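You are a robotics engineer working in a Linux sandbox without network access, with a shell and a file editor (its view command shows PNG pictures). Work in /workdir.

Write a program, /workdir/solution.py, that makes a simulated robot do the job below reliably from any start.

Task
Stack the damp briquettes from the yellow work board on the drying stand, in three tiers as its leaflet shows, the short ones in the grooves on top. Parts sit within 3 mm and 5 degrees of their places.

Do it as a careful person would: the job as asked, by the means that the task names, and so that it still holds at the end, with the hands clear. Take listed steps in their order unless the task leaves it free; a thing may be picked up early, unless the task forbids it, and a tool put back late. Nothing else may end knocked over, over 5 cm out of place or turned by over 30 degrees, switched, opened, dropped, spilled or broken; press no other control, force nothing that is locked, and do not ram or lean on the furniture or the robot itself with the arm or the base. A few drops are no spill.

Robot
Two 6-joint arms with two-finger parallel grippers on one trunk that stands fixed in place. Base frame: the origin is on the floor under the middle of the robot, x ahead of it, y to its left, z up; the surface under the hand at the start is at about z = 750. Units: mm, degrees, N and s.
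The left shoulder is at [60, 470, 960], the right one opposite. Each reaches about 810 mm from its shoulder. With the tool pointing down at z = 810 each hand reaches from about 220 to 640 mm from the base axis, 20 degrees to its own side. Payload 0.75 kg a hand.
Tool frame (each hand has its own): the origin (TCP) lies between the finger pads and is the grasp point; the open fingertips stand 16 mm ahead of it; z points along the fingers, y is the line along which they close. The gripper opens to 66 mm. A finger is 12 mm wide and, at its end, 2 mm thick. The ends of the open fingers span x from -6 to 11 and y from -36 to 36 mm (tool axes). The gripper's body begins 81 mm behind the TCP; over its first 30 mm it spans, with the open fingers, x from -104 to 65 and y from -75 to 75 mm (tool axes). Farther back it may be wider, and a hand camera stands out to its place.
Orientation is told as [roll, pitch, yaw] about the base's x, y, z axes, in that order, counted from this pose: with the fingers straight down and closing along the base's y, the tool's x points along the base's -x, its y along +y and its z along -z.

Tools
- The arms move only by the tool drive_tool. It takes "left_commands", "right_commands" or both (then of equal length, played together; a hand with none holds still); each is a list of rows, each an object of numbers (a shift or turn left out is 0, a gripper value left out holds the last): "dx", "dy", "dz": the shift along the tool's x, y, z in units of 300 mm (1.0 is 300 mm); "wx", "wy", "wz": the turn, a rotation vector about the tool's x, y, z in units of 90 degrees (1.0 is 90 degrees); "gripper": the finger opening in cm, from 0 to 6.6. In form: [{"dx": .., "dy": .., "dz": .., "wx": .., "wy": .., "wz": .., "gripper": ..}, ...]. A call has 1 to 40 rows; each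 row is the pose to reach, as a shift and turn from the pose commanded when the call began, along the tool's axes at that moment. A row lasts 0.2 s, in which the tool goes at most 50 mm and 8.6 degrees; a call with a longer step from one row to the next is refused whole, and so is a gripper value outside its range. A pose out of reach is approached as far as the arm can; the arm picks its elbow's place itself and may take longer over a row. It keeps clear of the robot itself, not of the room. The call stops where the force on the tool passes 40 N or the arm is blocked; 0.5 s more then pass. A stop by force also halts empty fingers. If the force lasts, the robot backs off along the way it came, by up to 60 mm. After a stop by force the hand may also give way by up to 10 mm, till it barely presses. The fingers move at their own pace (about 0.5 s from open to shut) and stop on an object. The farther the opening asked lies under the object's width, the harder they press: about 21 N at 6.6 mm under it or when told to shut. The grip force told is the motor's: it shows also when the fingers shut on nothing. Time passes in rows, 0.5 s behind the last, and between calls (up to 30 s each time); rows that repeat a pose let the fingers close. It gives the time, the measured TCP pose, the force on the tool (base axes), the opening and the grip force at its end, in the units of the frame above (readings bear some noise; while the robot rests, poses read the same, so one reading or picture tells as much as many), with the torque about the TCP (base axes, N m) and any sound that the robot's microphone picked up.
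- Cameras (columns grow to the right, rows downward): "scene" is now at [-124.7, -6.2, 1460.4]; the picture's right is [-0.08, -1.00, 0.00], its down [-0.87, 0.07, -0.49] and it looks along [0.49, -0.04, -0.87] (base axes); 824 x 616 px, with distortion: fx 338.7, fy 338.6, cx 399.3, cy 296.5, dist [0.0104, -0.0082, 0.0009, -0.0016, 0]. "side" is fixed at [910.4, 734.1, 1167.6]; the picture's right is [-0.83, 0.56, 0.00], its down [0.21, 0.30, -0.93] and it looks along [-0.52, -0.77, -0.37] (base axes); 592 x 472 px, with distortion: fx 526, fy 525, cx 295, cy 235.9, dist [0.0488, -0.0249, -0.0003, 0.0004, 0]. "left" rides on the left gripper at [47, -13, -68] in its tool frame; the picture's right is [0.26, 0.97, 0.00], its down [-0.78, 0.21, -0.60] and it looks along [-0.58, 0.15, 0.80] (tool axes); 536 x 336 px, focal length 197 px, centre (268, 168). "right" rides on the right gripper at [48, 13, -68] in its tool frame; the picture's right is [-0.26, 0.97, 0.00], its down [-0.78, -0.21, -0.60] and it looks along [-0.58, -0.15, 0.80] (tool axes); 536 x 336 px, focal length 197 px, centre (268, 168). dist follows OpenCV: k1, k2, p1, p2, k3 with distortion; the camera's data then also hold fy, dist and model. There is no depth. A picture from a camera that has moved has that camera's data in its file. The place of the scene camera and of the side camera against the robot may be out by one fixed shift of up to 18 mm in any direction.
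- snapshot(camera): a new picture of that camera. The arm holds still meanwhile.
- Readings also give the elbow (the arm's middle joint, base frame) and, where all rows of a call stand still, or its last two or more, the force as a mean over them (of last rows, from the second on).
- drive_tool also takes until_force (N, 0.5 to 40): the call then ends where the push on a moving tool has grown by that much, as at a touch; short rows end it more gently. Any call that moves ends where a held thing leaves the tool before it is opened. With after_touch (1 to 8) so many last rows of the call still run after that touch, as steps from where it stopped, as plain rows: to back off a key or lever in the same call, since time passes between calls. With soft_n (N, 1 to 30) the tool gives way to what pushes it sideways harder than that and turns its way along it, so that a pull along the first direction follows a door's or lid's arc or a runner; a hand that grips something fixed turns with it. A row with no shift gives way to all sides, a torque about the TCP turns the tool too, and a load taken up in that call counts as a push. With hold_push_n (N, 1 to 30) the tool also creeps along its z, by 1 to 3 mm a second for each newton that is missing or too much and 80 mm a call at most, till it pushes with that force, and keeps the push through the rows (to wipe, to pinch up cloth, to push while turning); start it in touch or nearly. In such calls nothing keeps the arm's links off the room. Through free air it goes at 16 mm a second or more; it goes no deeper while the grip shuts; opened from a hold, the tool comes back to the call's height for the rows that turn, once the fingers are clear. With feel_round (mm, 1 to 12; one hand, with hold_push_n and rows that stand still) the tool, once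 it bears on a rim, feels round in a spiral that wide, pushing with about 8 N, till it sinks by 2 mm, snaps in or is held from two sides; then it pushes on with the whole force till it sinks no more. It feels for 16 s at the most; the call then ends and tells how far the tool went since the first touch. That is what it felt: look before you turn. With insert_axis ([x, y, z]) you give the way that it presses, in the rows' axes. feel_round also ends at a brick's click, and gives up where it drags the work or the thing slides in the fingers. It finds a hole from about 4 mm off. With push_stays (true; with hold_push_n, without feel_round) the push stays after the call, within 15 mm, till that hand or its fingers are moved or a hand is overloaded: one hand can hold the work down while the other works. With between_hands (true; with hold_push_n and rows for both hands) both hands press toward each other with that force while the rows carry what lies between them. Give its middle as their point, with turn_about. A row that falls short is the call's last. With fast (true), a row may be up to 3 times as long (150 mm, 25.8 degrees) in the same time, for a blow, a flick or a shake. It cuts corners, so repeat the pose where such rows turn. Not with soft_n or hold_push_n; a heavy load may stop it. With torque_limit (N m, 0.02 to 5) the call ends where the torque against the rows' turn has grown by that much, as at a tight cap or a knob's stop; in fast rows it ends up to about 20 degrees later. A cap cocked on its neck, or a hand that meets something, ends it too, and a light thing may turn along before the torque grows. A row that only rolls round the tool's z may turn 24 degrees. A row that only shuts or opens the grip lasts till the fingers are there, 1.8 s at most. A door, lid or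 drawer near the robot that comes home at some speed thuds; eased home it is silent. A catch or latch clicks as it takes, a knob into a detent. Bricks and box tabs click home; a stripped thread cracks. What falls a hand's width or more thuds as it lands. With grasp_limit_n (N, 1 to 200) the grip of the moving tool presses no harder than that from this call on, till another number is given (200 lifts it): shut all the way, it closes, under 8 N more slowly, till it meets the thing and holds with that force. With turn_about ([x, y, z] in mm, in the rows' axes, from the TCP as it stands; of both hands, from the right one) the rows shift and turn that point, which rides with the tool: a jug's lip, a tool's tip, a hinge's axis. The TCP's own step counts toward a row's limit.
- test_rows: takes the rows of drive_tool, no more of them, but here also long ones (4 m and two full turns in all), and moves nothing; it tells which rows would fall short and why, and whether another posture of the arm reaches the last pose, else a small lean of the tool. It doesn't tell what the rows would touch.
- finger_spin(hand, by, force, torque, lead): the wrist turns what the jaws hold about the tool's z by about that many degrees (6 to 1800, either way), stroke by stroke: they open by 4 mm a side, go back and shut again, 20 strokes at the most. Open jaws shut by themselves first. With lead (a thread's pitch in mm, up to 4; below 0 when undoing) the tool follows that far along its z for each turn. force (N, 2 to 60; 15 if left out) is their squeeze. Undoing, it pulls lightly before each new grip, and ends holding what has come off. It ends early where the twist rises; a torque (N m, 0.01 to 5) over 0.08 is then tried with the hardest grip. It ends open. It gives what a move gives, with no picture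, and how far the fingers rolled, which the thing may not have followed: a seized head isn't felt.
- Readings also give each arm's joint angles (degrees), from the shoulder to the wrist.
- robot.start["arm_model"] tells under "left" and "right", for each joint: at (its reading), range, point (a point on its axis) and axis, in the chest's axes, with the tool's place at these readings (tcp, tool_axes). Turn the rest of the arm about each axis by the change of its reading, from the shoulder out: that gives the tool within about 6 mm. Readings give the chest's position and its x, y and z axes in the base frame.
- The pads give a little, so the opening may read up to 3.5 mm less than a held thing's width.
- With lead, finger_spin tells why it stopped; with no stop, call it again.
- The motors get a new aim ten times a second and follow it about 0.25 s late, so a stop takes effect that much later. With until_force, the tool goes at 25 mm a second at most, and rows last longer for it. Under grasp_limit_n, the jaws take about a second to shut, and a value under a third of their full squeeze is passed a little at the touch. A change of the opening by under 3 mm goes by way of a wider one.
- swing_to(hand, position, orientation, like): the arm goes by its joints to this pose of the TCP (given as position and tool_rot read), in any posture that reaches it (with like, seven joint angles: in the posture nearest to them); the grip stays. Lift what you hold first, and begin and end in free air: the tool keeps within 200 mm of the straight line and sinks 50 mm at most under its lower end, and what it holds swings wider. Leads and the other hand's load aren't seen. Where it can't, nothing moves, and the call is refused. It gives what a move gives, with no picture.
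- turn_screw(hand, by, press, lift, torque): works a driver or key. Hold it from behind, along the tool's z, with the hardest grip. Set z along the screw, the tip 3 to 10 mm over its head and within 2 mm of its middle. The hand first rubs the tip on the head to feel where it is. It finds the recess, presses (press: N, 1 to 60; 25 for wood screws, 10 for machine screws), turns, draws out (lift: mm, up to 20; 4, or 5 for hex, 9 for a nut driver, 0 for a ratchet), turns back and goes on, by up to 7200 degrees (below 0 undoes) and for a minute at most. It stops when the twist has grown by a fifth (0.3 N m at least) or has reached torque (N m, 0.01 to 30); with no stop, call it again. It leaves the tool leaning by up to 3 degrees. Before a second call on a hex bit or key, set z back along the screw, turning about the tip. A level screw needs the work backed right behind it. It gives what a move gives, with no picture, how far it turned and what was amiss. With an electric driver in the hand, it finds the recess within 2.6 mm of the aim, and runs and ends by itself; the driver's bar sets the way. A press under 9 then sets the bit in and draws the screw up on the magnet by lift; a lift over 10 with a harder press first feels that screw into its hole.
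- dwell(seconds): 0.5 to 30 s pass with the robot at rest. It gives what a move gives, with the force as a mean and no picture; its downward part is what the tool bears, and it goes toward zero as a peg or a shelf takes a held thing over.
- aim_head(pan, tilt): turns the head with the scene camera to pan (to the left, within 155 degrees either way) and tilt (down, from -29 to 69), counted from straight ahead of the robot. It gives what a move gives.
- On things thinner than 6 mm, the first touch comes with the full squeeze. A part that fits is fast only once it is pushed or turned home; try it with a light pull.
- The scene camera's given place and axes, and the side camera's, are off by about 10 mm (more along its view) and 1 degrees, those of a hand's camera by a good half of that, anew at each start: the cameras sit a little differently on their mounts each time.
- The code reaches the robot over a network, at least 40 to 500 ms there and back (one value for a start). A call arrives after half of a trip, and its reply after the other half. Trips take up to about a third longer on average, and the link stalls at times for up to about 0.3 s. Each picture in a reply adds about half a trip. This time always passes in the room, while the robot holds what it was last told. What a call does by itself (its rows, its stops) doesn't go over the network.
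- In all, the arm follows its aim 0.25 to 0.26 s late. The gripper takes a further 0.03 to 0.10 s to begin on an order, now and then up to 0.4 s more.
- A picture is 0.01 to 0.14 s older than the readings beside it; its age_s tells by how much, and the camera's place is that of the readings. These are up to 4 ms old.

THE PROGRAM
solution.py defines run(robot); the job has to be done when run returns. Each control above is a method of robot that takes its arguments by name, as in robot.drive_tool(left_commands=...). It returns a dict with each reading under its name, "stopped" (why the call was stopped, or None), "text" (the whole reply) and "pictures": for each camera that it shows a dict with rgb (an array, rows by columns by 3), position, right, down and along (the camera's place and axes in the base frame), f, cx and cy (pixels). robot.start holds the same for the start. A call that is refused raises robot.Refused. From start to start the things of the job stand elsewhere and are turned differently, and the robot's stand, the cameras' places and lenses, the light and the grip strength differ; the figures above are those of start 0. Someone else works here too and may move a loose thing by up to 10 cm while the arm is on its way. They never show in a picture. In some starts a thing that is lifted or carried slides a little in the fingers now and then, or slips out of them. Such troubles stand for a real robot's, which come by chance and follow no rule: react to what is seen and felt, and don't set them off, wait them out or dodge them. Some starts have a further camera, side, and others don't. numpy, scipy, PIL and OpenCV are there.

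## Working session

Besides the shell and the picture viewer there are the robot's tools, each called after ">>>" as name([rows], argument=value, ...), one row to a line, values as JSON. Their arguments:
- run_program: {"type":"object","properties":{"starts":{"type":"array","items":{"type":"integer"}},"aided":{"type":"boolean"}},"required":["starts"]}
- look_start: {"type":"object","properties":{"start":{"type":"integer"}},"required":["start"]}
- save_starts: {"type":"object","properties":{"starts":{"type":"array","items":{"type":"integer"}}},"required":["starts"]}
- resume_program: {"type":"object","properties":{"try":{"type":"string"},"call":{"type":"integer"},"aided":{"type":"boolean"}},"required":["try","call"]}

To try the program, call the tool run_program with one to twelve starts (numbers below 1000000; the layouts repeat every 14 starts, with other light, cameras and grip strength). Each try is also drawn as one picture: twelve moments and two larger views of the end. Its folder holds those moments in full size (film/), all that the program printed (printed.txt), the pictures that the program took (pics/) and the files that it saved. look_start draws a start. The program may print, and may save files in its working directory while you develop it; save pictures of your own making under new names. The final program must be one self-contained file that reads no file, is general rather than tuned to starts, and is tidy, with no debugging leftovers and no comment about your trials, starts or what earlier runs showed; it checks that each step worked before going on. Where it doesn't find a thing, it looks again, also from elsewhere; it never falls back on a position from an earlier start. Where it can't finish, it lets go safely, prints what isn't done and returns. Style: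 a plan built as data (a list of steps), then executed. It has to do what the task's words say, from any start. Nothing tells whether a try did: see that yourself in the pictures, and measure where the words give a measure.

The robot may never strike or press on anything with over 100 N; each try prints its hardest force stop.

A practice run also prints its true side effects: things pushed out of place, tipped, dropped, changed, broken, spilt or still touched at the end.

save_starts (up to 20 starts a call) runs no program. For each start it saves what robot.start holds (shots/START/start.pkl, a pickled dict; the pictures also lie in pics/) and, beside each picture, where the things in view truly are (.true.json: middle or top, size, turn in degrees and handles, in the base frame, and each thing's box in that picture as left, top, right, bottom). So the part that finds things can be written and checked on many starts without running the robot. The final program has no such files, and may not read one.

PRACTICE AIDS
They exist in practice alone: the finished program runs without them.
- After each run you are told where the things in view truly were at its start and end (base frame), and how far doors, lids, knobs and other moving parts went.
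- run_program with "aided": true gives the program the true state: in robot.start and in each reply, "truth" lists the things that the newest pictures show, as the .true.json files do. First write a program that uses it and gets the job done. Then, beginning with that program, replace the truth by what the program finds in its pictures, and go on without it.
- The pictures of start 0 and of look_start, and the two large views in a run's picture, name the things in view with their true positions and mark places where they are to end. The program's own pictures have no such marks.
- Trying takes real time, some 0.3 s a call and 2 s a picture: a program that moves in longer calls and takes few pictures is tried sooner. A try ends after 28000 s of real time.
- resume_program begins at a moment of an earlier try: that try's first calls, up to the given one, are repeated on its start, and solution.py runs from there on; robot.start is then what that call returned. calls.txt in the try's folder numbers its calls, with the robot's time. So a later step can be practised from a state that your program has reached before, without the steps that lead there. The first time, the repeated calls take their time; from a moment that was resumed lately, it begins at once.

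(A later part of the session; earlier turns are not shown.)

```bash
cd /workdir; grep -n "" runs/023_start318/log.txt | tail -90 | cut -c1-260
```

```text
654:506 945 SCENE
655:507 945 SURVEY [0, 1, 0] cpu 105
656:507 945 TAKE right short 641 -33 768 hd 81  z 0.51 0.42 -0.75 grip -3.2 0.0 13.2 q 36 80 26 6 35 -54
657:509 958     drive r 30 miss -2.0 3.1 1.2 0.2 -0.2 0.1 dq 75.91 73.01 -40.43 7.53 -70.64 -16.06 err 0.34 -0.16 0.19 -0.11 -0.34 0.28 F -2 -0 1
658:510 958   fit#326 step 0.6 0.5 0.1 -0.1 0.1 -0.0 | bo100/23 sh42/48 0.1s
659:510 958 PRINT outer grooves: the short briquette is not where it seemed to be
660:512 967     drive r 30 miss 0.5 0.9 1.7 0.1 -0.2 0.1 dq -76.23 -72.37 40.03 -7.46 71.06 15.70 err 0.07 -0.05 -0.29 0.21 0.25 0.00 F 3 -2 3
661:512 967 SCENE
662:513 967 SURVEY [0, 0, 0] cpu 110
663:515 976     drive r 28 miss -2.3 2.7 0.2 0.4 -0.1 0.3 dq 76.30 62.32 -36.22 2.57 -58.24 46.98 err 0.26 -0.23 0.50 0.33 -0.61 -0.15 F 1 0 3
664:516 976   fit#332 step 0.2 0.1 0.0 -0.0 0.0 -0.0 | bo100/88 0.0s
665:516 976 TAKE right short 635 -33 767 hd -87  z 0.41 0.52 -0.75 grip 9.8 0.0 9.4 q 33 79 28 24 37 99
666:518 985     drive r 20 miss -0.3 -0.8 -1.3 -0.1 0.2 -0.1 dq -5.31 10.88 -4.03 28.61 -8.38 82.92 err -0.05 0.06 0.06 -0.03 0.09 0.13 F -8 -4 2
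667:519 985   fit#334 step 0.1 0.3 -0.0 -0.0 0.0 0.0 | bo100/49 sh76/51 0.0s
668:520 988     drive r 5 miss -0.2 -1.8 -1.7 -0.1 0.2 -0.2 dq -0.87 10.76 -15.46 3.06 7.60 -7.41 err -0.11 -0.05 0.34 0.01 -0.05 0.04 F -6 -4 2
669:521 988   fit#339 step -0.1 -0.1 0.1 0.0 -0.0 0.0 | bo100/23 sh81/68 0.0s
670:522 990     drive r 5 miss 5.8 1.4 21.9 0.9 -1.3 -0.2 dq 0.61 10.20 -16.45 -2.54 6.08 2.43 err -0.16 -1.53 -0.54 -0.29 0.40 0.49 F -11 -7 2
671:523 992     drive r 6 miss -0.5 0.5 -1.6 -0.2 0.0 0.0 dq -1.69 -13.62 20.19 5.48 -4.66 -7.72 err 0.10 0.14 -0.04 -0.25 -0.06 0.19 F 12 6 -4
672:523 992 PRINT outer grooves: something is in the way of the hand that reaches for the short briquette
673:525 1001     drive r 30 miss -0.9 0.3 1.4 -0.3 -0.2 0.2 dq -69.14 -78.90 51.95 -37.16 57.60 -117.92 err 0.00 -0.36 0.03 -0.10 -0.02 -0.21 F 1 0 3
674:525 1001 SCENE
675:526 1001 SURVEY [0, 1, 0] cpu 117
676:528 1012     drive r 29 miss -0.4 0.9 -0.2 -0.0 -0.0 0.1 dq 75.08 67.35 -41.44 2.89 -62.78 45.90 err 0.09 0.04 -0.04 -0.03 -0.02 0.00 F 1 1 2
677:529 1012   fit#342 step 0.3 -0.1 -0.0 0.0 0.0 -0.0 | bo100/46 sh63/49 0.0s
678:529 1012 PRINT outer grooves: no hand reaches a short briquette
679:531 1024     drive r 29 miss 0.5 0.0 0.7 -0.3 -0.4 0.1 dq -75.17 -67.04 41.45 -2.76 62.82 -45.69 err 0.06 -0.24 0.07 0.03 -0.33 -0.04 F 3 -2 3
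680:531 1024 SCENE
681:532 1024 SURVEY [0, 1, 0] cpu 123
682:534 1034     drive r 29 miss -0.2 0.8 0.1 -0.1 0.1 0.2 dq 75.08 67.02 -41.08 2.78 -62.68 45.77 err 0.05 0.16 -0.42 0.07 0.47 -0.16 F 1 1 2
683:535 1034   fit#344 step -0.2 0.1 -0.3 -0.0 -0.0 -0.0 | bo100/50 sh71/48 0.0s
684:535 1034 PRINT outer grooves: no hand reaches a short briquette
685:537 1046     drive r 29 miss -0.2 -0.9 0.3 -0.3 -0.1 -0.2 dq -75.19 -66.94 41.43 -2.88 62.54 -45.56 err -0.06 -0.09 0.03 -0.17 -0.21 0.12 F 3 -3 2
686:537 1046 SCENE
687:538 1046 SURVEY [0, 1, 0] cpu 129
688:540 1056     drive r 29 miss -1.3 1.5 -0.6 -0.1 0.0 0.3 dq 75.26 66.27 -39.89 2.99 -63.34 45.66 err 0.17 0.05 -0.01 0.00 0.06 -0.15 F 1 0 2
689:541 1056   fit#347 step 0.0 -0.1 -0.2 0.0 0.0 -0.0 | bo100/54 sh70/50 0.0s
690:541 1056 PRINT outer grooves: no hand reaches a short briquette
691:543 1068     drive r 29 miss -0.2 -0.3 0.2 0.1 -0.0 -0.3 dq -75.38 -66.22 39.86 -2.83 63.49 -45.63 err -0.15 0.05 -0.08 0.08 0.09 0.16 F 3 -2 2
692:543 1068 SCENE
693:544 1068 SURVEY [0, 1, 0] cpu 134
694:546 1078     drive r 29 miss -0.4 0.1 0.2 0.3 0.1 0.2 dq 75.36 66.16 -39.85 2.76 -63.61 45.62 err -0.09 -0.10 0.19 0.71 -0.14 -0.64 F 1 1 2
695:547 1078   fit#350 step -0.2 -0.1 -0.1 0.0 -0.0 -0.0 | bo100/55 sh67/52 0.0s
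696:547 1078 PRINT outer grooves: no hand reaches a short briquette
697:549 1089     drive r 29 miss -0.9 0.2 0.0 -0.2 -0.0 -0.3 dq -75.12 -66.11 39.74 -3.55 63.66 -45.14 err 0.03 -0.24 0.19 -0.16 -0.08 0.31 F 4 -2 2
698:549 1089 SCENE
699:550 1089 SURVEY [0, 1, 0] cpu 140
700:552 1099     drive r 29 miss 0.8 -0.2 -0.2 0.2 -0.3 0.1 dq 75.17 66.44 -40.08 3.00 -63.45 45.45 err -0.10 -0.00 0.19 0.26 -0.52 -0.39 F 1 -0 2
701:553 1099   fit#353 step -0.2 -0.1 -0.2 0.0 -0.0 -0.0 | bo100/50 sh71/49 0.0s
702:553 1099 PRINT outer grooves: no hand reaches a short briquette
703:555 1111     drive r 29 miss 0.2 -0.2 0.8 -0.2 -0.0 -0.3 dq -75.10 -66.20 39.70 -3.10 64.04 -45.36 err 0.13 -0.01 -0.15 -0.16 0.03 0.40 F 2 -3 2
704:555 1111 SCENE
705:556 1111 SURVEY [0, 1, 0] cpu 145
706:558 1121     drive r 29 miss 1.0 0.2 0.2 -0.1 -0.1 0.0 dq 75.07 66.21 -39.73 3.01 -63.56 45.34 err 0.00 0.19 -0.38 -0.25 0.18 0.08 F 0 0 2
707:559 1121   fit#356 step -0.1 -0.1 -0.2 0.0 -0.0 -0.0 | bo100/51 sh69/51 0.0s
708:559 1121 PRINT outer grooves: no hand reaches a short briquette
709:561 1132     drive r 29 miss 0.3 0.2 -1.1 -0.1 -0.2 -0.1 dq -75.19 -66.39 40.25 -2.60 63.35 -45.82 err 0.04 -0.15 0.33 0.05 -0.40 0.15 F 4 -2 1
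710:561 1132 SCENE
711:562 1132 SURVEY [0, 1, 0] cpu 151
712:564 1142     drive r 29 miss -0.1 0.5 0.0 -0.2 -0.1 0.1 dq 75.15 66.39 -40.28 2.81 -63.10 45.60 err 0.07 0.03 -0.06 -0.22 0.01 0.02 F 0 0 2
713:565 1142   fit#359 step -0.2 -0.1 -0.1 0.0 -0.0 0.0 | bo100/54 sh71/45 0.0s
714:565 1142 PRINT outer grooves: no hand reaches a short briquette
715:567 1153     drive r 29 miss 0.2 0.2 -0.2 0.0 -0.1 0.0 dq -75.27 -66.27 40.01 -2.64 63.49 -45.77 err 0.01 -0.05 0.08 0.06 -0.10 0.02 F 3 -2 2
716:567 1153 SCENE
717:568 1153 SURVEY [0, 1, 0] cpu 156
718:570 1163     drive r 29 miss -0.0 -0.0 1.1 -0.1 -0.1 -0.1 dq 75.19 66.26 -39.97 2.81 -63.42 45.72 err 0.07 -0.10 -0.02 -0.46 0.09 0.38 F 1 2 2
719:571 1163   fit#362 step -0.2 -0.1 -0.1 0.0 -0.0 -0.0 | bo100/50 sh71/48 0.0s
720:571 1163 PRINT outer grooves: no hand reaches a short briquette
721:573 1175     drive r 29 miss -0.9 0.7 -0.2 0.2 0.2 -0.0 dq -75.28 -66.12 39.91 -2.41 63.43 -46.12 err -0.03 -0.03 0.04 0.03 0.27 -0.03 F 3 -2 2
722:573 1175 SCENE
723:574 1175 SURVEY [0, 1, 0] cpu 161
724:576 1185     drive r 29 miss -0.5 0.0 -0.3 -0.3 0.1 0.3 dq 75.24 66.20 -39.83 2.85 -63.84 45.77 err 0.02 0.05 -0.16 0.08 0.40 -0.39 F -0 0 3
725:577 1185   fit#365 step -0.1 -0.1 -0.1 0.0 -0.0 0.0 | bo100/54 sh74/47 0.0s
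726:577 1185 PRINT outer grooves: no hand reaches a short briquette
727:579 1196     drive r 29 miss 0.0 0.8 -0.7 -0.1 -0.0 -0.1 dq -75.22 -66.21 39.95 -2.96 63.17 -45.35 err 0.22 -0.15 0.26 -0.08 -0.17 0.31 F 2 -2 2
728:579 1196 SCENE
729:580 1196 SURVEY [0, 1, 0] cpu 166
730:582 1206     drive r 29 miss 1.8 -0.2 0.4 0.1 -0.0 -0.1 dq 74.98 66.38 -40.15 2.96 -63.35 45.43 err -0.15 0.23 -0.47 0.25 0.17 -0.22 F 1 0 2
731:583 1206   fit#368 step -0.1 -0.1 -0.2 0.0 -0.0 -0.0 | bo100/47 sh71/48 0.0s
732:583 1206 PRINT outer grooves: no hand reaches a short briquette
733:583 1206 PRINT Stopped: the outer grooves makes no headway.
734:583 1206 Traceback (most recent call last):
735:  File "solution.py", line 1847, in run
736:    job.stack()
737:    ~~~~~~~~~^^
738:  File "solution.py", line 1820, in stack
739:    raise Trouble(f"the {steps[0].name} makes no headway")
740:<run_path>.Trouble: the outer grooves makes no headway
741:
742:585 1217     drive r 29 miss -0.4 0.2 -1.1 0.2 -0.0 -0.2 dq -75.05 -66.45 40.37 -3.13 63.35 -45.51 err -0.16 -0.03 0.23 0.16 -0.08 0.06 F 3 -2 2
743:585 1217 PRINT Not done: outer grooves.
```

```bash
cd /workdir; cat src/g_job.py
```

```text
# ---------------------------------------------------------------- the plan (places in the stand's frame)

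Step = namedtuple("Step", "name shape places")


def tier(k):
    return [pose((x * NOTCH_PITCH, 0, FIRST_TIER + k * TIER + RADIUS), turn(Z, 90)) for x in (-1.5, -0.5, 0.5, 1.5)]


def rails(k):
    return [pose((0, y * RAIL_GAP, FIRST_TIER + k * TIER)) for y in (-0.5, 0.5)]


def grooves(*numbers):
    rise = np.sqrt(2) * RADIUS * (1 + 1 / np.cos(np.radians(GROOVE_ROLL))) - NOTCH_PITCH / 2
    return [shifted(tier(2)[k], (NOTCH_PITCH / 2, 0, rise)) for k in numbers]


PLAN = [Step("first tier", LONG, tier(0)),
        Step("first pair of rails", RAIL, rails(0)),
        Step("second tier", LONG, tier(1)),
        Step("second pair of rails", RAIL, rails(1)),
        Step("third tier", LONG, tier(2)),
        Step("middle groove", SHORT, grooves(1)),
        Step("outer grooves", SHORT, grooves(0, 2))]

# ---------------------------------------------------------------- carrying it out

PARKING = {"left": pose((260, 620, 1080), DOWN), "right": pose((240, -620, 1100), DOWN)}
GAZES = [(5, 54), (18, 46), (-10, 62)]                      # the head's pan and tilt
PATIENCE = 11                                               # transfers in a row that may go without a part more stacked
SQUEEZE = {LONG: 16, SHORT: 16, RAIL: 200}                  # N; the damp ones are held gently
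ROUGH = np.array([1.2, 1.2, 1.5, 2.0, 2.0, 1.5])            # tolerances: mm along x, y, z and degrees about them
FINE = np.array([0.5, 0.5, 0.9, 0.8, 0.8, 0.4])
BLOCKED = 11.0                                              # mm that a reaching hand may fall short
TWISTED = 10.0                                              # degrees that a part may turn in the hand on its way
CLEARANCE = {LONG: 1.6, SHORT: 2.0, RAIL: 1.0}              # parts are lined up this high, clear of what is below
SEATED = {LONG: (3.6, 3.5, 4), SHORT: (2.8, 4.5, 4), RAIL: (4, 4, 4)}     # the misfit that a part may show at first sight
CENTRED = 1.6                                               # mm that a long one may be off when it is measured closely
DISTURBED = (3.2, 4.5, 5)                                   # the misfit at which a stacked briquette is laid anew


def misfit(part, place):
    """How far a part is from a place: mm sideways, mm in height and degrees. It may lie either way round."""
    off = inverse(place) @ part.pose
    cosine = abs(off[0, 0]) if part.shape is not RAIL else min(abs(off[0, 0]), off[2, 2])
    return np.array([size(off[:2, 3]), abs(off[2, 3]), np.degrees(np.arccos(min(cosine, 1)))])


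def level_of(part):
    """The height of a briquette's middle or of a rail's beam."""
    return part.at[2] + TIER * (part.shape is RAIL)


class Job:
    def __init__(self, robot):
        self.robot, self.world, self.eye, self.carried = robot, None, None, None
        self.arms = [Arm(robot, name) for name in PARKING]

    # ------------------------------------------------------------ looking

    def scene_view(self):
        view = View(self.robot.snapshot(camera="scene")["pictures"]["scene"])
        view.pose = self.eye
        return view

    def survey(self):
        for arm in self.arms:
            self.park(arm)
        self.world.survey(self.scene_view(), held=[arm.held for arm in self.arms])

    def look(self, arm, spans, view=None):
        """Fit what is near the hand to a picture of its camera, which also tells where the hand truly is."""
        view = view or arm.snapshot()
        if not (self.match(arm, view, spans, 1) or self.match(arm, view, (30, 10, 4), 4)):
            raise Trouble(f"the {arm.name} hand's picture does not show what was expected")
        if arm.held is not None and (arm.grain is None or arm.grain.has_moved(view)):
            self.find_in_hand(arm, view)
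        return view

    def match(self, arm, view, spans, leeway):
        """Tells whether the picture shows, on the whole, what is expected. Only then is it believed."""
        world, tool, fingers = self.world, arm.tool, arm.fingers()
        near = [p for p in world.parts if size(p.at - tool[:3, 3]) < 240 and p is not arm.held]
        wanted = [world.stand, world.board] + world.give_slack(near)
        before, view.pose, world.board.slack = [body.pose for body in wanted], tool @ arm.mount, FLAT / 4
        step, doubt = fit(view, world.bodies + fingers, wanted, arm.calibration.tool_doubt(arm.joints) * leeway, tool,
                          fingers + [p for p in world.parts if p is arm.held], spans)
        world.board.slack = None
        credit = sum((body.support - 0.6) * body.seen for body in wanted if body is world.stand or body.place is not None)
        matched = credit + max((world.board.support - 0.6) * world.board.seen, -5) > -6
        for body, T in zip(wanted, before):
            if not matched or body.support < 0.5:
                body.pose = T
        if matched:
            arm.calibration.correct(arm.joints, step, doubt)
        if arm.held is not None:
            arm.held.pose = arm.tool @ arm.in_hand
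        return matched

    def find_in_hand(self, arm, view):
        """See how the held part sits between the fingers. If it has shifted there, seek it farther afield."""
        part, bodies, firm = arm.held, self.world.bodies + arm.fingers(), arm.grip_used.firm
        start, (closing, tcp) = part.pose, inverse(arm.in_hand)[:3, 1::2].T
        view.pose, part.pivot = arm.tool @ arm.mount, pose(tcp * (part.shape is RAIL))
        part.slack = np.r_[2.5 - 2.1 * np.abs(closing), (0.8 if firm else 3) + 2.2 * np.abs(closing)]
        part.slack[3] *= 1 if part.shape is RAIL else 0.001
        fit(view, bodies, [part], spans=(10, 5, 4))
        if part.support < 0.7:
            moves = [np.zeros(6)] + [np.r_[way * mm, 0 * X] for way in (np.cross(closing, Z), Z) for mm in (-12, -6, 6, 12)]
            if abs(closing[0]) < 0.5:
                moves += [np.r_[0 * X, closing * degrees] for degrees in (-30, -20, -10, 10, 20, 30)]
            if part.shape is RAIL and not firm:
                moves += [np.r_[0 * X, X * degrees] for degrees in (-36, -24, -12, 12, 24, 36)]
            rivals = [Body(part.shape, start @ part.pivot @ step_pose(move) @ inverse(part.pivot)) for move in moves]
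            for rival in rivals:
                rival.pivot, rival.slack = part.pivot, part.slack * (1.5 if firm else 2.5)
            choose(view, bodies, part, rivals, (20, 10, 5, 4), lead=8)
        if part.shape is SHORT:
            clear = part.support > (0.55 if size(part.at - start[:3, 3]) < 3 else 0.72) and part.seen > 42
        else:
            clear = part.support > 0.45 and part.seen > 12
        if not clear:
            part.pose = start
        arm.in_hand = inverse(arm.tool) @ part.pose
        arm.grain = Grain(view, part, arm.fingers()) if clear and part.shape is SHORT else None

    @staticmethod
    def in_doubt(arm):
        """Whether it is unclear how the part sits in the hand. Over the stack, a short one hardly has an outline."""
        part = arm.held
        return arm.grain is None if part.shape is SHORT else (part.support - 0.45) * part.seen < -3

    def identify(self, arm, view, part):
        """Make sure from close by whether a briquette is long or short, or whether a rail stands or lies."""
        rivals = [Body(RAIL, T) for T in part.twins] if part.shape is RAIL else [
            Body(shape, part.pose @ pose(X * mm)) for shape in (LONG, SHORT) for mm in (-15.5, 15.5)]
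        if rivals and not self.world.on_stand(part):
            choose(view, self.world.bodies + arm.fingers(), part, self.world.give_slack(rivals), (22, 8, 4), lead=5)

    def peek(self, point):
        """Look at a point from close by, with the camera of the nearer hand."""
        arm = min(self.arms, key=lambda a: size(a.linkage.shoulder - point))
        self.clear_way_for(arm)
        self.go(arm, viewpoint(arm, point, 160, self.world.bodies), OPEN)
        return arm, self.look(arm, (14, 6, 4))

    def search(self, shape):
        """Look over the work area with the hands' cameras till one more loose part of this shape is found."""
        world, known = self.world, len(self.world.loose(shape))
        doubtful = [p.at for p in world.loose() if shape is not RAIL and world.missing(p.shape) < 0]
        grid = [(x, y, 30) for y in (0, 230, -230, -420) for x in (60, 230, -110)]
        for point in world.last_seen[shape][-1:] + doubtful + list(apply(world.board.pose, grid)):
            try:
                arm, view = self.peek(point)
            except Trouble:
                continue
            for part in [p for p in world.loose() if p.shape is not RAIL and p.seen > 30]:
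                self.identify(arm, view, part)
            if len(world.loose(shape)) <= known:
                world.add_new(view, arm.fingers())
            if len(world.loose(shape)) > known:
                return
        if not world.loose(shape):
            raise Trouble(f"no further {shape.name} is to be seen")

    @staticmethod
    def sight_fingers(arm, view, known):
        """Place a hand's camera by the fingers' outline. At first it may be far off along its line of sight."""
        fingers, start, finds = arm.fingers(), view.pose, []
        for ahead in (0,) if known else (0, -12, 12, -24, 24):
            view.pose = start @ pose(ahead * Z)
            fit(view, fingers, fingers, np.diag([5, 5, 5, 0.4, 0.4, 0.4]) ** 2 / (1 + 3 * known), spans=(45, 14, 6, 4))
            finds.append((np.mean([finger.support for finger in fingers]), view.pose))
        support, view.pose = max(finds, key=lambda find: find[0])
        return support > 0.675

    def calibrate(self, arm):
        """Find the camera on the hand by the fingers, and the hand in the world by the stand."""
        world, good = self.world, 0
        for distance, opening in ((190, OPEN), (120, 36), (240, 50), (160, OPEN), (200, 36), (140, 50)):
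            self.go(arm, viewpoint(arm, world.stand.at, distance, world.bodies), opening)
            view = arm.snapshot()
            if not self.sight_fingers(arm, view, good):
                continue
            arm.mount = inverse(arm.tool) @ view.pose
            if not good:
                arm.calibration = Calibration(arm.linkage)
                view.pose, doubt = arm.tool @ arm.mount, arm.calibration.tool_doubt(arm.joints)
                arm.calibration.correct(arm.joints, align(view, world.bodies + arm.fingers(), doubt, arm.tool), doubt)
            matched = self.match(arm, view, (14, 6, 4), 1)
            good = good + 1 if matched and world.stand.seen > 100 and world.stand.support > 0.7 else 0
            if good == 2:
                return self.park(arm)
        raise Trouble(f"the {arm.name} hand's camera does not find the stand")

    # ------------------------------------------------------------ moving

    def go(self, arm, joints, opening=None):
        obstacles = [b for b in self.world.bodies if b is not arm.held]
        arm.travel(route(arm, joints, obstacles, max(arm.width, opening or 0)), opening)

    def park(self, arm):
        joints = arm.linkage.solve(PARKING[arm.name])
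        if np.abs(arm.joints - joints).max() > 5:
            self.go(arm, joints)

    def clear_way_for(self, arm):
        for other in self.arms:
            if other is not arm:
                self.park(other)

    def get_ready(self):
        """Park the hands, find the work and calibrate the hands. If that fails, look again with the head turned."""
        for arm in self.arms:
            here = arm.linkage.forward(arm.joints)
            above = shifted(here, Z * max(PARKING[arm.name][2, 3] - here[2, 3], 0))
            arm.travel([arm.linkage.solve(T, 30) for T in (above, PARKING[arm.name])], OPEN)
            arm.take_aim()
        for pan, tilt in GAZES:
            try:
                self.robot.aim_head(pan=pan, tilt=tilt)
                view = View(self.robot.snapshot(camera="scene")["pictures"]["scene"])
                self.world, self.eye = World(view), view.pose
                for arm in self.arms:
                    self.calibrate(arm)
                return
            except Trouble as trouble:
                print(trouble)
                self.finish()
        raise Trouble("the work cannot be made out")

    def take(self, hold):
        """Look at a part from above, close in, grip it, lift it and see how it sits in the hand."""
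        world, arm, grip, part = self.world, hold.arm, hold.grip, hold.target
        shape, stance = part.shape, upright(part)

        def tool(back):
            return part.pose @ hold.turn @ grip.pose @ pose(-back * Z)

        self.clear_way_for(arm)
        self.go(arm, arm.calibration.solve(tool(75)), grip.opening)
        for back, spans in ((34, (22, 8, 4)), (3, (10, 5, 4))):
            view = self.look(arm, spans)
            if back > 30:
                self.identify(arm, view, part)
            if not world.borne_out(part):
                world.forget(part)
                world.mirages.append(part.at)
            if part not in world.parts or part.shape is not shape or upright(part) != stance:
                raise Trouble(f"the {shape.name} is not where it seemed to be")
            arm.glide(tool(back))
            if size(step_between(arm.tool, tool(back))[:3]) > BLOCKED:
                arm.glide(arm.tool @ pose(-50 * Z), free=False)
                raise Trouble(f"something is in the way of the hand that reaches for the {shape.name}")
        arm.settle(tool(0), ROUGH)
        arm.grip(0, SQUEEZE[shape])
        if abs(arm.width - grip.width + 1) > (4 if grip.firm else 7):
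            arm.grip(grip.opening)
            arm.glide(tool(60))
            raise Trouble(f"the fingers did not close properly on the {shape.name}")
        arm.held, arm.in_hand, arm.grip_used, arm.grain = part, inverse(grip.pose), grip, None
        self.carried, part.twins = part, []
        arm.glide(shifted(arm.tool, 30 * Z))
        self.look(arm, (14, 6, 4))
        if self.in_doubt(arm):
            self.go(arm, arm.calibration.solve(shifted(arm.tool, 50 * Z)))
            self.look(arm, (14, 6, 4))

    def put(self, hold):
        """Bring the held part over its target, line it up by eye, lower it, let go and see how it sits."""
        arm, part, target, planned = hold.arm, hold.arm.held, hold.target, hold.arm.in_hand
        on_pegs = part.shape is RAIL and target.place is not None
        last, tolerance = 19.0 if on_pegs else CLEARANCE[part.shape], ROUGH if target.place is None else FINE

        def tool(above):
            return shifted(target.pose, above * Z) @ hold.turn @ inverse(arm.in_hand)

        def look(spans):
            self.look(arm, spans)
            if target.place is not None and self.in_doubt(arm):
                arm.grip_used = arm.grip_used._replace(firm=None)
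                raise Slid(f"it is not clear how the {part.shape.name} sits in the hand")
            if size(step_between(planned, arm.in_hand)[3:]) > TWISTED:
                raise Slid(f"the {part.shape.name} has turned in the hand")

        self.go(arm, arm.calibration.solve(tool(last + 28)))
        look((12, 5, 4))
        arm.glide(tool(last + 4))
        for leeway in np.linspace(1.4, 2.6, 7):
            arm.settle(tool(last), tolerance)
            look((6, 4))
            if (np.abs(step_between(arm.tool, tool(last))) > leeway * tolerance).any():
                continue
            if not on_pegs:
                break
            arm.glide(tool(-3), pace=6, free=False)
            self.look(arm, (10, 5, 4))
            if (misfit(part, target.pose) < (2.5, 2.5, 2)).all():
                break
            arm.glide(tool(last + 4), free=False)
        else:
            raise Trouble(f"the {part.shape.name} could not be brought home")
        self.release(arm)
        view = self.look(arm, (10, 5, 4))
        if target.place is not None:
            self.check_seat(arm, view, part, target)

    def check_seat(self, arm, view, part, target):
        """Count a part as stacked if it is seen in its place. A long one is measured again, as resting in its notches."""
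        seated = self.world.borne_out(part) and (misfit(part, target.pose) < SEATED[part.shape]).all()
        if seated and part.shape is not SHORT:
            part.pose, part.place = target.pose, target.place
        if seated and part.shape is LONG:
            fit(view, self.world.bodies + arm.fingers(), self.world.give_slack([part]), spans=(10, 5, 4))
            seated = misfit(part, target.pose)[0] < CENTRED
        part.place = target.place if seated else None
        if not seated:
            raise Trouble(f"the {part.shape.name} does not sit in its place")

    def release(self, arm):
        part, arm.held, self.carried = arm.held, None, None
        part.pose = part.pose if part.shape is RAIL else shifted(levelled(part.pose), -CLEARANCE[part.shape] * Z)
        if not self.world.on_stand(part):
            part.pose = shifted(part.pose, -room_below(part, self.world.bodies) * Z)
        arm.grip(arm.width + RELEASE_ROOM)
        arm.glide(arm.tool @ pose(-40 * Z))

    # ------------------------------------------------------------ the steps

    def open_places(self, step):
        places = [Body(step.shape, self.world.stand.pose @ place, place) for place in step.places]
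        return [p for p in places if not any(part.place is p.place for part in self.world.parts)]

    def plan(self, parts, targets, bodies=None):
        return plan_transfer(self.world, self.arms, parts, targets, bodies or self.world.bodies)

    def carry(self, chain, targets):
        """Do the first stage of a chain. Where to put the part is decided anew once it is seen in the hand."""
        if chain is not None and self.carried is None:
            self.attempt(self.take, chain[0])
            chain = self.plan([self.carried], targets)
        if chain is None:
            raise Trouble(f"no hand can bring the {targets[0].shape.name} there")
        self.attempt(self.put, chain[1])

    @staticmethod
    def attempt(action, hold):
        """Take or put. If that fails, the same hold is less likely to be chosen again."""
        try:
            action(hold)
        except Trouble as trouble:
            if not isinstance(trouble, Slid):
                hold.arm.mishaps.append(hold.target.pose @ hold.turn @ hold.grip.pose)
            raise

    def make_room(self, parts, places):
        """Set aside a loose part that is in the way of those that are wanted."""
        world = self.world
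        chain = self.plan(parts, places, [b for b in world.bodies if b not in world.loose()])
        if chain is None:
            raise Trouble(f"no hand reaches a {parts[0].shape.name}")

        def hindrance(body):
            return sum(min(crowding(h.arm, (h.target.pose @ h.turn @ h.grip.pose)[None], [h.grip.opening], [body])[0], 50)
                       + max(22 - gaps(apply(h.target.pose, h.target.shape.probes), [body]).min(), 0) for h in chain)

        blocker = max((p for p in world.loose() if p is not chain[0].target), key=hindrance, default=None)
        spots = [s for s in free_spots(world, blocker.shape, world.bodies)[::5] if not hindrance(s)] if blocker else []
        if not spots:
            raise Trouble(f"there is no room to handle a {parts[0].shape.name}")
        self.carry(self.plan([blocker], spots), spots)

    def transfer(self, step):
        """Bring one part to a place of the step, or at least nearer to that."""
        world, targets = self.world, self.open_places(step)
        if self.carried is None and world.missing(RAIL) > 0:     # an unseen rail would easily be knocked over
            self.search(RAIL)
        astray = [self.carried] if self.carried else sorted(filter(world.on_stand, world.loose()), key=level_of)[-1:]
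        if astray and astray[0].shape is not step.shape:
            targets = free_spots(world, astray[0].shape, world.bodies)
        elif not world.loose(step.shape):
            self.search(step.shape)
        parts = astray or world.loose(step.shape)
        chain = self.plan(parts, targets)
        if chain is None and not astray:
            self.peek(parts[0].at)
            chain = self.plan(parts, targets)
        if chain is None and not astray:
            self.make_room(parts, targets)
        else:
            self.carry(chain, targets)

    def inspect(self):
        """An uncovered briquette that was seen out of its place loses that, and so do the short ones on it."""
        stacked = [p for p in self.world.parts if p.place is not None]
        top = max((level_of(p) for p in stacked if p.shape is not SHORT), default=0)
        for part in [p for p in stacked if p.shape is not RAIL and level_of(p) > top - 10 and p.seen > 25]:
            if part.place is not None and (misfit(part, self.world.stand.pose @ part.place) > DISTURBED).any():
                print(f"a {part.shape.name} has been pushed out of its place")
                for other in stacked:
                    if other is part or (size(other.at - part.at) < 45 and other.at[2] > part.at[2] + 10):
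                        other.place = None

    def note_loss(self):
        """If the carried part has left the hand, it is expected straight below on the stand, or sought anew."""
        part, world = self.carried, self.world
        if part is not None and all(arm.held is None for arm in self.arms):
            part.pose, self.carried = shifted(part.pose, -room_below(part, world.bodies) * Z), None
            if not world.on_stand(part):
                world.forget(part)

    def to_do(self):
        return [step for step in PLAN if self.world is None or self.open_places(step)]

    def stack(self):
        """Work on the first step with an open place, till there is none. Give up when that gets nowhere."""
        most = idle = troubles = 0
        while steps := self.to_do():
            try:
                if self.carried is None or troubles % 3 == 2:
                    self.survey()
                self.transfer(steps[0])
                troubles = 0
            except (Trouble, self.robot.Refused) as trouble:
                print(f"{steps[0].name}: {trouble}")
                self.note_loss()
                troubles += 1
            self.inspect()
            stacked = len(self.world.parts) - len(self.world.loose())
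            most, idle = max(most, stacked), 0 if stacked > most else idle + 1
            if idle > PATIENCE:
                raise Trouble(f"the {steps[0].name} makes no headway")

    def set_down(self, arm):
        """Put the held part on a free spot of the board, or else on whatever is straight below it."""
        for _ in range(3):
            with contextlib.suppress(Trouble):
                if arm.held is not None:
                    spots = free_spots(self.world, arm.held.shape, self.world.bodies)
                    self.carry(self.plan([arm.held], spots), spots)
        if arm.held is not None:
            arm.glide(shifted(arm.tool, (3 - room_below(arm.held, self.world.bodies)) * Z), free=False)
            self.release(arm)

    def finish(self):
        """Set down what is still held, and take the hands away."""
        for arm in self.arms if self.world else ():
            for action in (self.set_down, self.park):
                try:
                    action(arm)
                except (Trouble, self.robot.Refused) as trouble:
                    print(trouble)


def run(robot):
    job = Job(robot)
    try:
        job.get_ready()
        job.stack()
    except Exception as trouble:
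        print(f"Stopped: {trouble}.")
    job.finish()
    left = ", ".join(step.name for step in job.to_do())
    print(f"Not done: {left}." if left else "All briquettes are stacked.")
```

```bash
cd /workdir; cat src/f_plan.py
```

```text
# ---------------------------------------------------------------- ways to hold a part

# The tool's pose in the part's frame and the fingers' widths, shut and open. Only a firm grip will do for stacking.
Grip = namedtuple("Grip", "pose width opening cost firm", defaults=[True])
PITCHES, ROLLS = range(-60, 61, 15), (0, -12, 12)
RELEASE_ROOM = 8.0                                 # how far the fingers open to let go
GRAZE = {BOARD: 2.2, TABLE: 2.2, RAIL: 2, LONG: 6, SHORT: 6}     # a finger may be aimed so far into these; they give


def grip_pose(point, axes, ahead):
    """The tool with the middle line of its fingers through a point, which lies so far ahead of the TCP."""
    return pose(point, axes @ DOWN) @ pose((-3.8, 0, -ahead))


def side_grips(shifts, cost=0.0):
    """Grips round a briquette. The shallower ones let the hand lean farther sideways, and so reach farther."""
    styles = [(roll, pitch, ahead, opening, extra + abs(roll) / 20) for roll in ROLLS for pitch in PITCHES
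              for ahead, opening, extra in ((5, 48, 0), (9, 45, 1), (13, 42, 4))]
    styles += [(side * roll, pitch, ahead, 41, extra) for side in (-1, 1) for pitch in range(-24, 25, 6)
               for roll, ahead, extra in ((10, 15, 12), (10, 17, 15), (6.5, 17.5, 16))]
    return [Grip(grip_pose(X * shift, turn(X, roll) @ turn(Y, pitch), ahead), 2 * RADIUS, opening,
                 cost + (pitch / 50) ** 2 + (shift / (17 if ahead < 15 else 8)) ** 2 + extra, ahead < 15)
            for shift in shifts for roll, pitch, ahead, opening, extra in styles]


def end_grips():
    """Grips on the two ends of a short briquette."""
    return [Grip(grip_pose(0 * X, turn(X, roll) @ turn(Z, 90), 6), 52, OPEN, 0) for roll in ROLLS]


def beam_grips():
    """Grips on a rail's beam: flat on a tooth, or, to reach farther, leaning on two edges in a notch."""
    flat = [Grip(grip_pose((x, 0, 52), turn(Y, pitch), ahead), 14, opening, (pitch / 50) ** 2 + (x / 35) ** 2 + extra)
            for x in (-NOTCH_PITCH, 0, NOTCH_PITCH) for pitch in PITCHES
            for ahead, opening, extra in ((3, 32, 0), (7, 23, 4))]
    return flat + [Grip(grip_pose((x, 0, 51), turn(X, roll) @ turn(Y, pitch), 2), 17.5, 40, 4 + (pitch / 50) ** 2, False)
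                   for x in (-NOTCH_PITCH / 2, NOTCH_PITCH / 2) for pitch in PITCHES[1:-1] for roll in (-36, 36)]


def leg_grips():
    """Grips on a rail's leg from under the beam. With these a rail can be turned about its length."""
    return [Grip(grip_pose((PEG_AT, -np.sign(lean) * 3, 20), turn(X, lean) @ turn(Z, spin), 6), 26, 42, 8, False)
            for lean in (-135, -115, -90, -55, -45, 45, 55, 90, 115, 135) for spin in (-90, 90)]


GRIPS = {LONG: side_grips((-30, -15, 0, 15, 30)),
         SHORT: end_grips() + side_grips((0,), 3),
         RAIL: beam_grips() + leg_grips()}

# A briquette has twelve flat sides and must come to rest on one, so these turns leave it as it is. The first two, a rail.
TURNS = np.array([turned(Z, flip) @ turned(X, roll) for roll in (0, -30, 30, -60, 60) for flip in (0, 180)])
GROOVE_ROLL = 15     # rolled by half a side, a short one bears on its neighbours' edges and does not wedge them apart

# ---------------------------------------------------------------- keeping clear of things

FINGER_POINTS = np.vstack([np.linspace(s.corners[:4], s.corners[4:], 5).reshape(-1, 3) for s in FINGERS[1].solids[:2]]
                          + [[(x, y, z) for x in (-25, 22) for y in (10, 34) for z in (-55, -75)]])
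HAND_BALLS = np.array([(x, y, -96, 19) for x in (-16, 16) for y in (-58, -29, 0, 29, 58)]
                      + [(-83, 0, -108, 29), (-50, 0, -112, 25), (52, 0, -75, 26), (0, 0, -135, 36), (0, 0, -180, 42)])


def finger_points(tools, openings):
    points = FINGER_POINTS + Y * np.asarray(openings)[..., None, None] / 2
    return apply(tools, np.concatenate([points, points * (1, -1, 1)], -2))


def arm_balls(arm, joints):
    """Middles and radii of balls that cover the gripper's body and the arm, for each posture."""
    shoulder, elbow, wrist, _, _, tool = arm.calibration.links(joints)
    limbs = [np.linspace(a[:, :3, 3], b[:, :3, 3], 9, axis=1)[:, 1:] for a, b in ((shoulder, elbow), (elbow, wrist))]
    return np.concatenate([apply(tool, HAND_BALLS[:, :3]), *limbs], 1), np.r_[HAND_BALLS[:, 3], np.full(16, 36)]


def least_gaps(points, bodies, radii=0.0):
    """For each row of points, the least gap."""
    radii = np.broadcast_to(radii, points.shape[:2]).ravel()
    return gaps(points.reshape(-1, 3), bodies, radii, enough=25.0).reshape(points.shape[:2]).min(1)


def hand_points(arm, joints, opening):
    """Points on the fingers and on what they hold, for each posture."""
    tools = arm.calibration.forward(joints)
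    held = [] if arm.held is None else [apply(tools @ arm.in_hand, arm.held.shape.probes)]
    return np.concatenate([finger_points(tools, opening)] + held, 1)


def clearance(arm, joints, opening, bodies):
    """For each posture, how far the arm and what it holds are from these bodies."""
    middles, radii = arm_balls(arm, joints)
    return np.minimum(least_gaps(hand_points(arm, joints, opening), bodies), least_gaps(middles, bodies, radii))


def room_below(part, bodies):
    """How far a part could sink before it meets something."""
    drops, others = np.arange(0, 400, 0.5), [b for b in bodies if b is not part]
    return drops[np.argmax(least_gaps(apply(shifted(part.pose, -np.outer(drops, Z)), part.shape.probes), others) < 0)]


def strain(arm, joints):
    """How awkward postures are: endless beyond the joints' ranges."""
    _, _, elbow, roll, pitch, spin = np.moveaxis(joints, -1, 0)
    spare = arm.linkage.spare(joints)
    cost = (np.maximum(58 - elbow, 0) / 18) ** 2 + (np.maximum(35 - pitch, 0) / 12) ** 2
    cost += (np.maximum(8 - spare, 0) / 4) ** 2 + (roll / 70) ** 2 + (spin / 150) ** 2
    return np.where((spare > 1) & (elbow > STRAIGHTEST + 3) & (pitch > 14) & (np.abs(roll) < 110), cost, np.inf)


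def squint(arm, tools):
    """How poorly the hand's camera looks down on the work from these poses."""
    return (np.maximum(np.degrees(np.arccos(-(tools @ arm.mount)[:, 2, 2])) - 40, 0) / 12) ** 2


def wariness(arm, tools):
    """How much these poses resemble those that led to trouble."""
    scale = np.array([40, 40, 40, 30, 30, 30])
    return sum(3 * np.exp(-((step_between(T, tools) / scale) ** 2).sum(-1)) for T in arm.mishaps if len(tools))


def crowding(arm, tools, openings, bodies):
    """How cramped it is to come to each pose along the fingers. These may graze the ground or a loose part."""
    count, tools = len(tools), (tools[:, None] @ pose(np.outer([0, -12, -30, -60], Z))).reshape(-1, 4, 4)
    middles, radii = arm_balls(arm, arm.calibration.solve(tools))
    gap = least_gaps(middles, bodies, radii).reshape(count, -1).min(1)
    cost = np.where(gap > 4, np.maximum(14 - gap, 0) / 5, np.inf)
    points = finger_points(tools, np.repeat(openings, 4)).reshape(count, -1, 3)
    leasts = [-GRAZE.get(b.shape, -1) if b.place is None else 1 for b in bodies]
    for least in sorted(set(leasts)):
        left = np.isfinite(cost)
        gap = least_gaps(points[left], [b for b, its in zip(bodies, leasts) if its == least])
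        cost[left] += np.where(gap > least, 0.6 * np.maximum(4 - gap, 0), np.inf)
    return cost


def detours(arm, goal):
    """Pairs of postures to go by on the way to the goal: first straight above both ends, then anywhere near them."""
    def raised(joints, height):
        return arm.calibration.solve(shifted(arm.calibration.forward(joints), height * Z)) if height else joints

    for up, down in sorted(itertools.product((0, 30, 60, 100, 150, 210), repeat=2), key=sum):
        yield raised(arm.joints, up), raised(goal, down)
    rng = np.random.default_rng(0)
    for share in np.linspace(0.3, 1, 200):
        aside = rng.normal((0, -15, 0, 0, 10, 0), (15, 10, 10, 0, 10, 0), (2, 6)) * share * rng.integers(2, size=(2, 1))
        yield np.array([arm.joints, goal]) + aside


def route(arm, goal, bodies, opening, margin=14.0):
    """Postures that lead clear of everything to the goal posture, as low as may be."""
    best, best_lack = None, 6.0
    for first, second in detours(arm, goal):
        corners = np.array([arm.joints, first, second, goal])
        spare = arm.linkage.spare(corners)
        if corners[1:3, 4].min() < 10 or corners[1:3, 2].min() < STRAIGHTEST - 2 or spare.min() < min(3, *spare[::3]):
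            continue
        path = arm.linkage.divide(corners, 18, 6)
        gap, moves = clearance(arm, path, opening, bodies), np.diff(hand_points(arm, path, opening), axis=0)
        gone = np.r_[0, np.linalg.norm(moves, axis=-1).max(1).cumsum()]
        lack = (np.minimum(margin, np.minimum(gap[0] + gone / 8, gap[-1] + (gone[-1] - gone) / 8)) - gap).max()
        if lack < 1.5:
            return corners[1:]
        if lack < best_lack:
            best, best_lack = corners[1:], lack
    if best is None:
        raise Trouble(f"the {arm.name} arm has no free way")
    return best


def viewpoint(arm, point, distance, bodies):
    """An easy posture, well clear of everything, in which the hand's camera sees a point from about that distance."""
    aside = unit(np.cross(Z, arm.linkage.shoulder - point))
    leans, yaws, extras = np.mgrid[0:50:5, -90:91:30, 0:161:40].reshape(3, -1)
    tools = pose(point) @ turned(aside, leans) @ turned(Z, yaws) @ pose(np.outer(distance + extras, Z), DOWN)
    joints = arm.calibration.solve(tools)
    cost = strain(arm, joints) + (leans / 25) ** 2 + extras / 15
    cost[clearance(arm, joints, OPEN, bodies) < 24] = np.inf
    if not np.isfinite(cost.min()):
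        raise Trouble(f"the {arm.name} hand's camera cannot be brought there")
    return joints[cost.argmin()]


# ---------------------------------------------------------------- choosing part, hand, grip and stopovers

Hold = namedtuple("Hold", "arm grip turn target")     # the tool is at the target's pose @ turn @ grip.pose
STOPOVER_COST = 4.0


class Options:
    """What it costs to have each hand, with each grip and turn, at each of some resting poses."""

    def __init__(self, targets, ways, bodies, most_roll):
        self.targets, self.ways, self.bodies = targets, ways, bodies
        in_groove = any(t.shape is SHORT and t.place is not None for t in targets)
        self.turns = turned(X, GROOVE_ROLL * in_groove) @ TURNS[:2 + 4 * int(most_roll / 25)]
        self.grips = self.turns @ np.array([grip.pose for _, grip in ways])[:, None]
        self.openings = np.array([grip.opening for _, grip in ways])
        own = np.zeros(self.grips.shape[:2]) + np.array([grip.cost / 2 for _, grip in ways])[:, None]
        if most_roll:
            roll = np.degrees(np.arctan2(self.grips[..., 1, 2], -self.grips[..., 2, 2]))
            lowest = finger_points(self.grips, self.openings[:, None])[..., 2].min(-1)
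            own += np.where((np.abs(roll) < most_roll) & (lowest > -RADIUS - GRAZE[BOARD]), (roll / 25) ** 2, np.inf)
        self.cost = np.tile(own, (len(targets), 1, 1))
        self.cost[np.outer([t.place is not None for t in targets], [not grip.firm for _, grip in ways]) > 0] = np.inf
        for arm in {arm for arm, _ in ways}:
            its = np.isfinite(own) & self.ways_of(arm)
            for cost, target in zip(self.cost, targets):
                tools = target.pose @ self.grips[its]
                awkward = strain(arm, arm.calibration.solve(tools))
                cost[its] += wariness(arm, tools) + (awkward if target.place is None else 2 * awkward + squint(arm, tools))
        self.known, self.best = np.zeros(self.cost.shape, bool), self.cost.min(2)

    def ways_of(self, arm):
        return np.array([[a is arm] for a, _ in self.ways])

    def hold(self, target, way):
        return Hold(*self.ways[way], self.turns[self.cost[target, way].argmin()], self.targets[target])

    def confirm(self, target, way):
        """Whether the cost of a way is final. If not, add what it costs to get the hand in, also for the next best."""
        arm, body, cost, known = self.ways[way][0], self.targets[target], self.cost[target], self.known[target]
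        if known[way, cost[way].argmin()]:
            return True
        rank = np.where(self.ways_of(arm) & ~known, cost, np.inf)
        rank[way] -= 1000
        some = np.unravel_index(np.argsort(rank, axis=None)[:min(30, np.isfinite(rank).sum())], rank.shape)
        cost[some] += crowding(arm, body.pose @ self.grips[some], self.openings[some[0]],
                               [b for b in self.bodies if b is not body])
        known[some], self.best[target] = True, cost.min(1)
        return False


def cheapest_chain(sources, spots, places):
    """The holds of the cheapest way from a source to a place, with up to two stopovers, and its cost."""
    for _ in range(2000):
        to_go, onward = [places.best.min(0)], []
        for _ in range(2 if spots.targets else 0):
            onward.append((spots.best + to_go[-1]).min(1) + STOPOVER_COST)
            to_go.append(np.minimum(to_go[-1], (spots.best + onward[-1][:, None]).min(0)))
        totals = sources.best + to_go[-1]
        if not np.isfinite(totals.min()):
            break
        source, way = np.unravel_index(totals.argmin(), totals.shape)
        chain = [(sources, source, way)]
        for level in reversed(range(len(onward))):
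            if to_go[level + 1][way] < to_go[level][way]:
                spot = (spots.best[:, way] + onward[level]).argmin()
                chain.append((spots, spot, way))
                way = (spots.best[spot] + to_go[level]).argmin()
                chain.append((spots, spot, way))
        chain.append((places, places.best[:, way].argmin(), way))
        if all(options.confirm(target, way) for options, target, way in chain[-1:] + chain[:-1]):
            return [options.hold(target, way) for options, target, way in chain], totals.min()
    return None, np.inf


def free_spots(world, shape, bodies, lying=False, density=1):
    """Poses on the board where a part may be set down for a while."""
    x, y = BOARD_HALF - (25, 45)
    grid = np.mgrid[-x:x:8j * density + 1j, -y:y:14j * density + 1j, 0:1].reshape(3, -1).T
    stances = [pose(RADIUS * Z)] if shape is not RAIL else [ON_FEET, ON_SIDE] if lying else [ON_FEET]
    stances = [turned(Z, angle) @ T for T in stances for angle in range(0, 360 if T is ON_SIDE else 180, 30 // density)]
    poses = (world.board.pose @ pose(grid)[:, None] @ np.array(stances)).reshape(-1, 4, 4)
    if shape is RAIL:
        poses = poses[world.over_board(apply(poses, shape.hull.corners), -8).all(1)]
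    others = [b for b in bodies if b.shape not in (BOARD, TABLE)]
    poses = poses[least_gaps(apply(poses, shape.probes[::3]), others) > 20]
    return [Body(shape, T) for T in poses]


def plan_transfer(world, arms, parts, targets, bodies):
    """The holds by which one of these parts gets to one of these targets, or None. A held part starts from the hand."""
    shape, holder = parts[0].shape, next((arm for arm in arms if arm.held is parts[0]), None)
    ways, rolls = [(arm, grip) for arm in arms for grip in GRIPS[shape]], shape is not RAIL
    if holder is not None:
        firm = holder.grip_used.firm or (holder.grip_used.firm is not None and holder.width < 14.5)
        ways.append((holder, Grip(inverse(holder.in_hand), holder.width, holder.width + RELEASE_ROOM, 0, firm)))
    sources = Options(parts, ways, bodies, 55 * rolls)
    if holder is not None:
        sources.best[0] = np.r_[np.full(len(ways) - 1, np.inf), 0]
        sources.known[:] = True
    bodies = [b for b in bodies if len(parts) > 1 or b is not parts[0]]
    ends = Options(targets, ways, bodies, 35 * rolls)
    chain, cost = cheapest_chain(sources, Options([], ways, bodies, 0), ends)
    if cost > STOPOVER_COST + 3:
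        spots = free_spots(world, shape, bodies, lying=not all(map(upright, parts)))
        chain, _ = cheapest_chain(sources, Options(spots, ways, bodies, 33 * rolls), ends)
    if chain is None and holder is not None:     # it sits so badly in the hand that it is let go a little above the board
        spots = [Body(shape, shifted(spot.pose, 7 * Z)) for spot in free_spots(world, shape, bodies, True, 2)]
        chain, _ = cheapest_chain(sources, Options(spots, ways, bodies, 33 * rolls), ends)
    return chain
```

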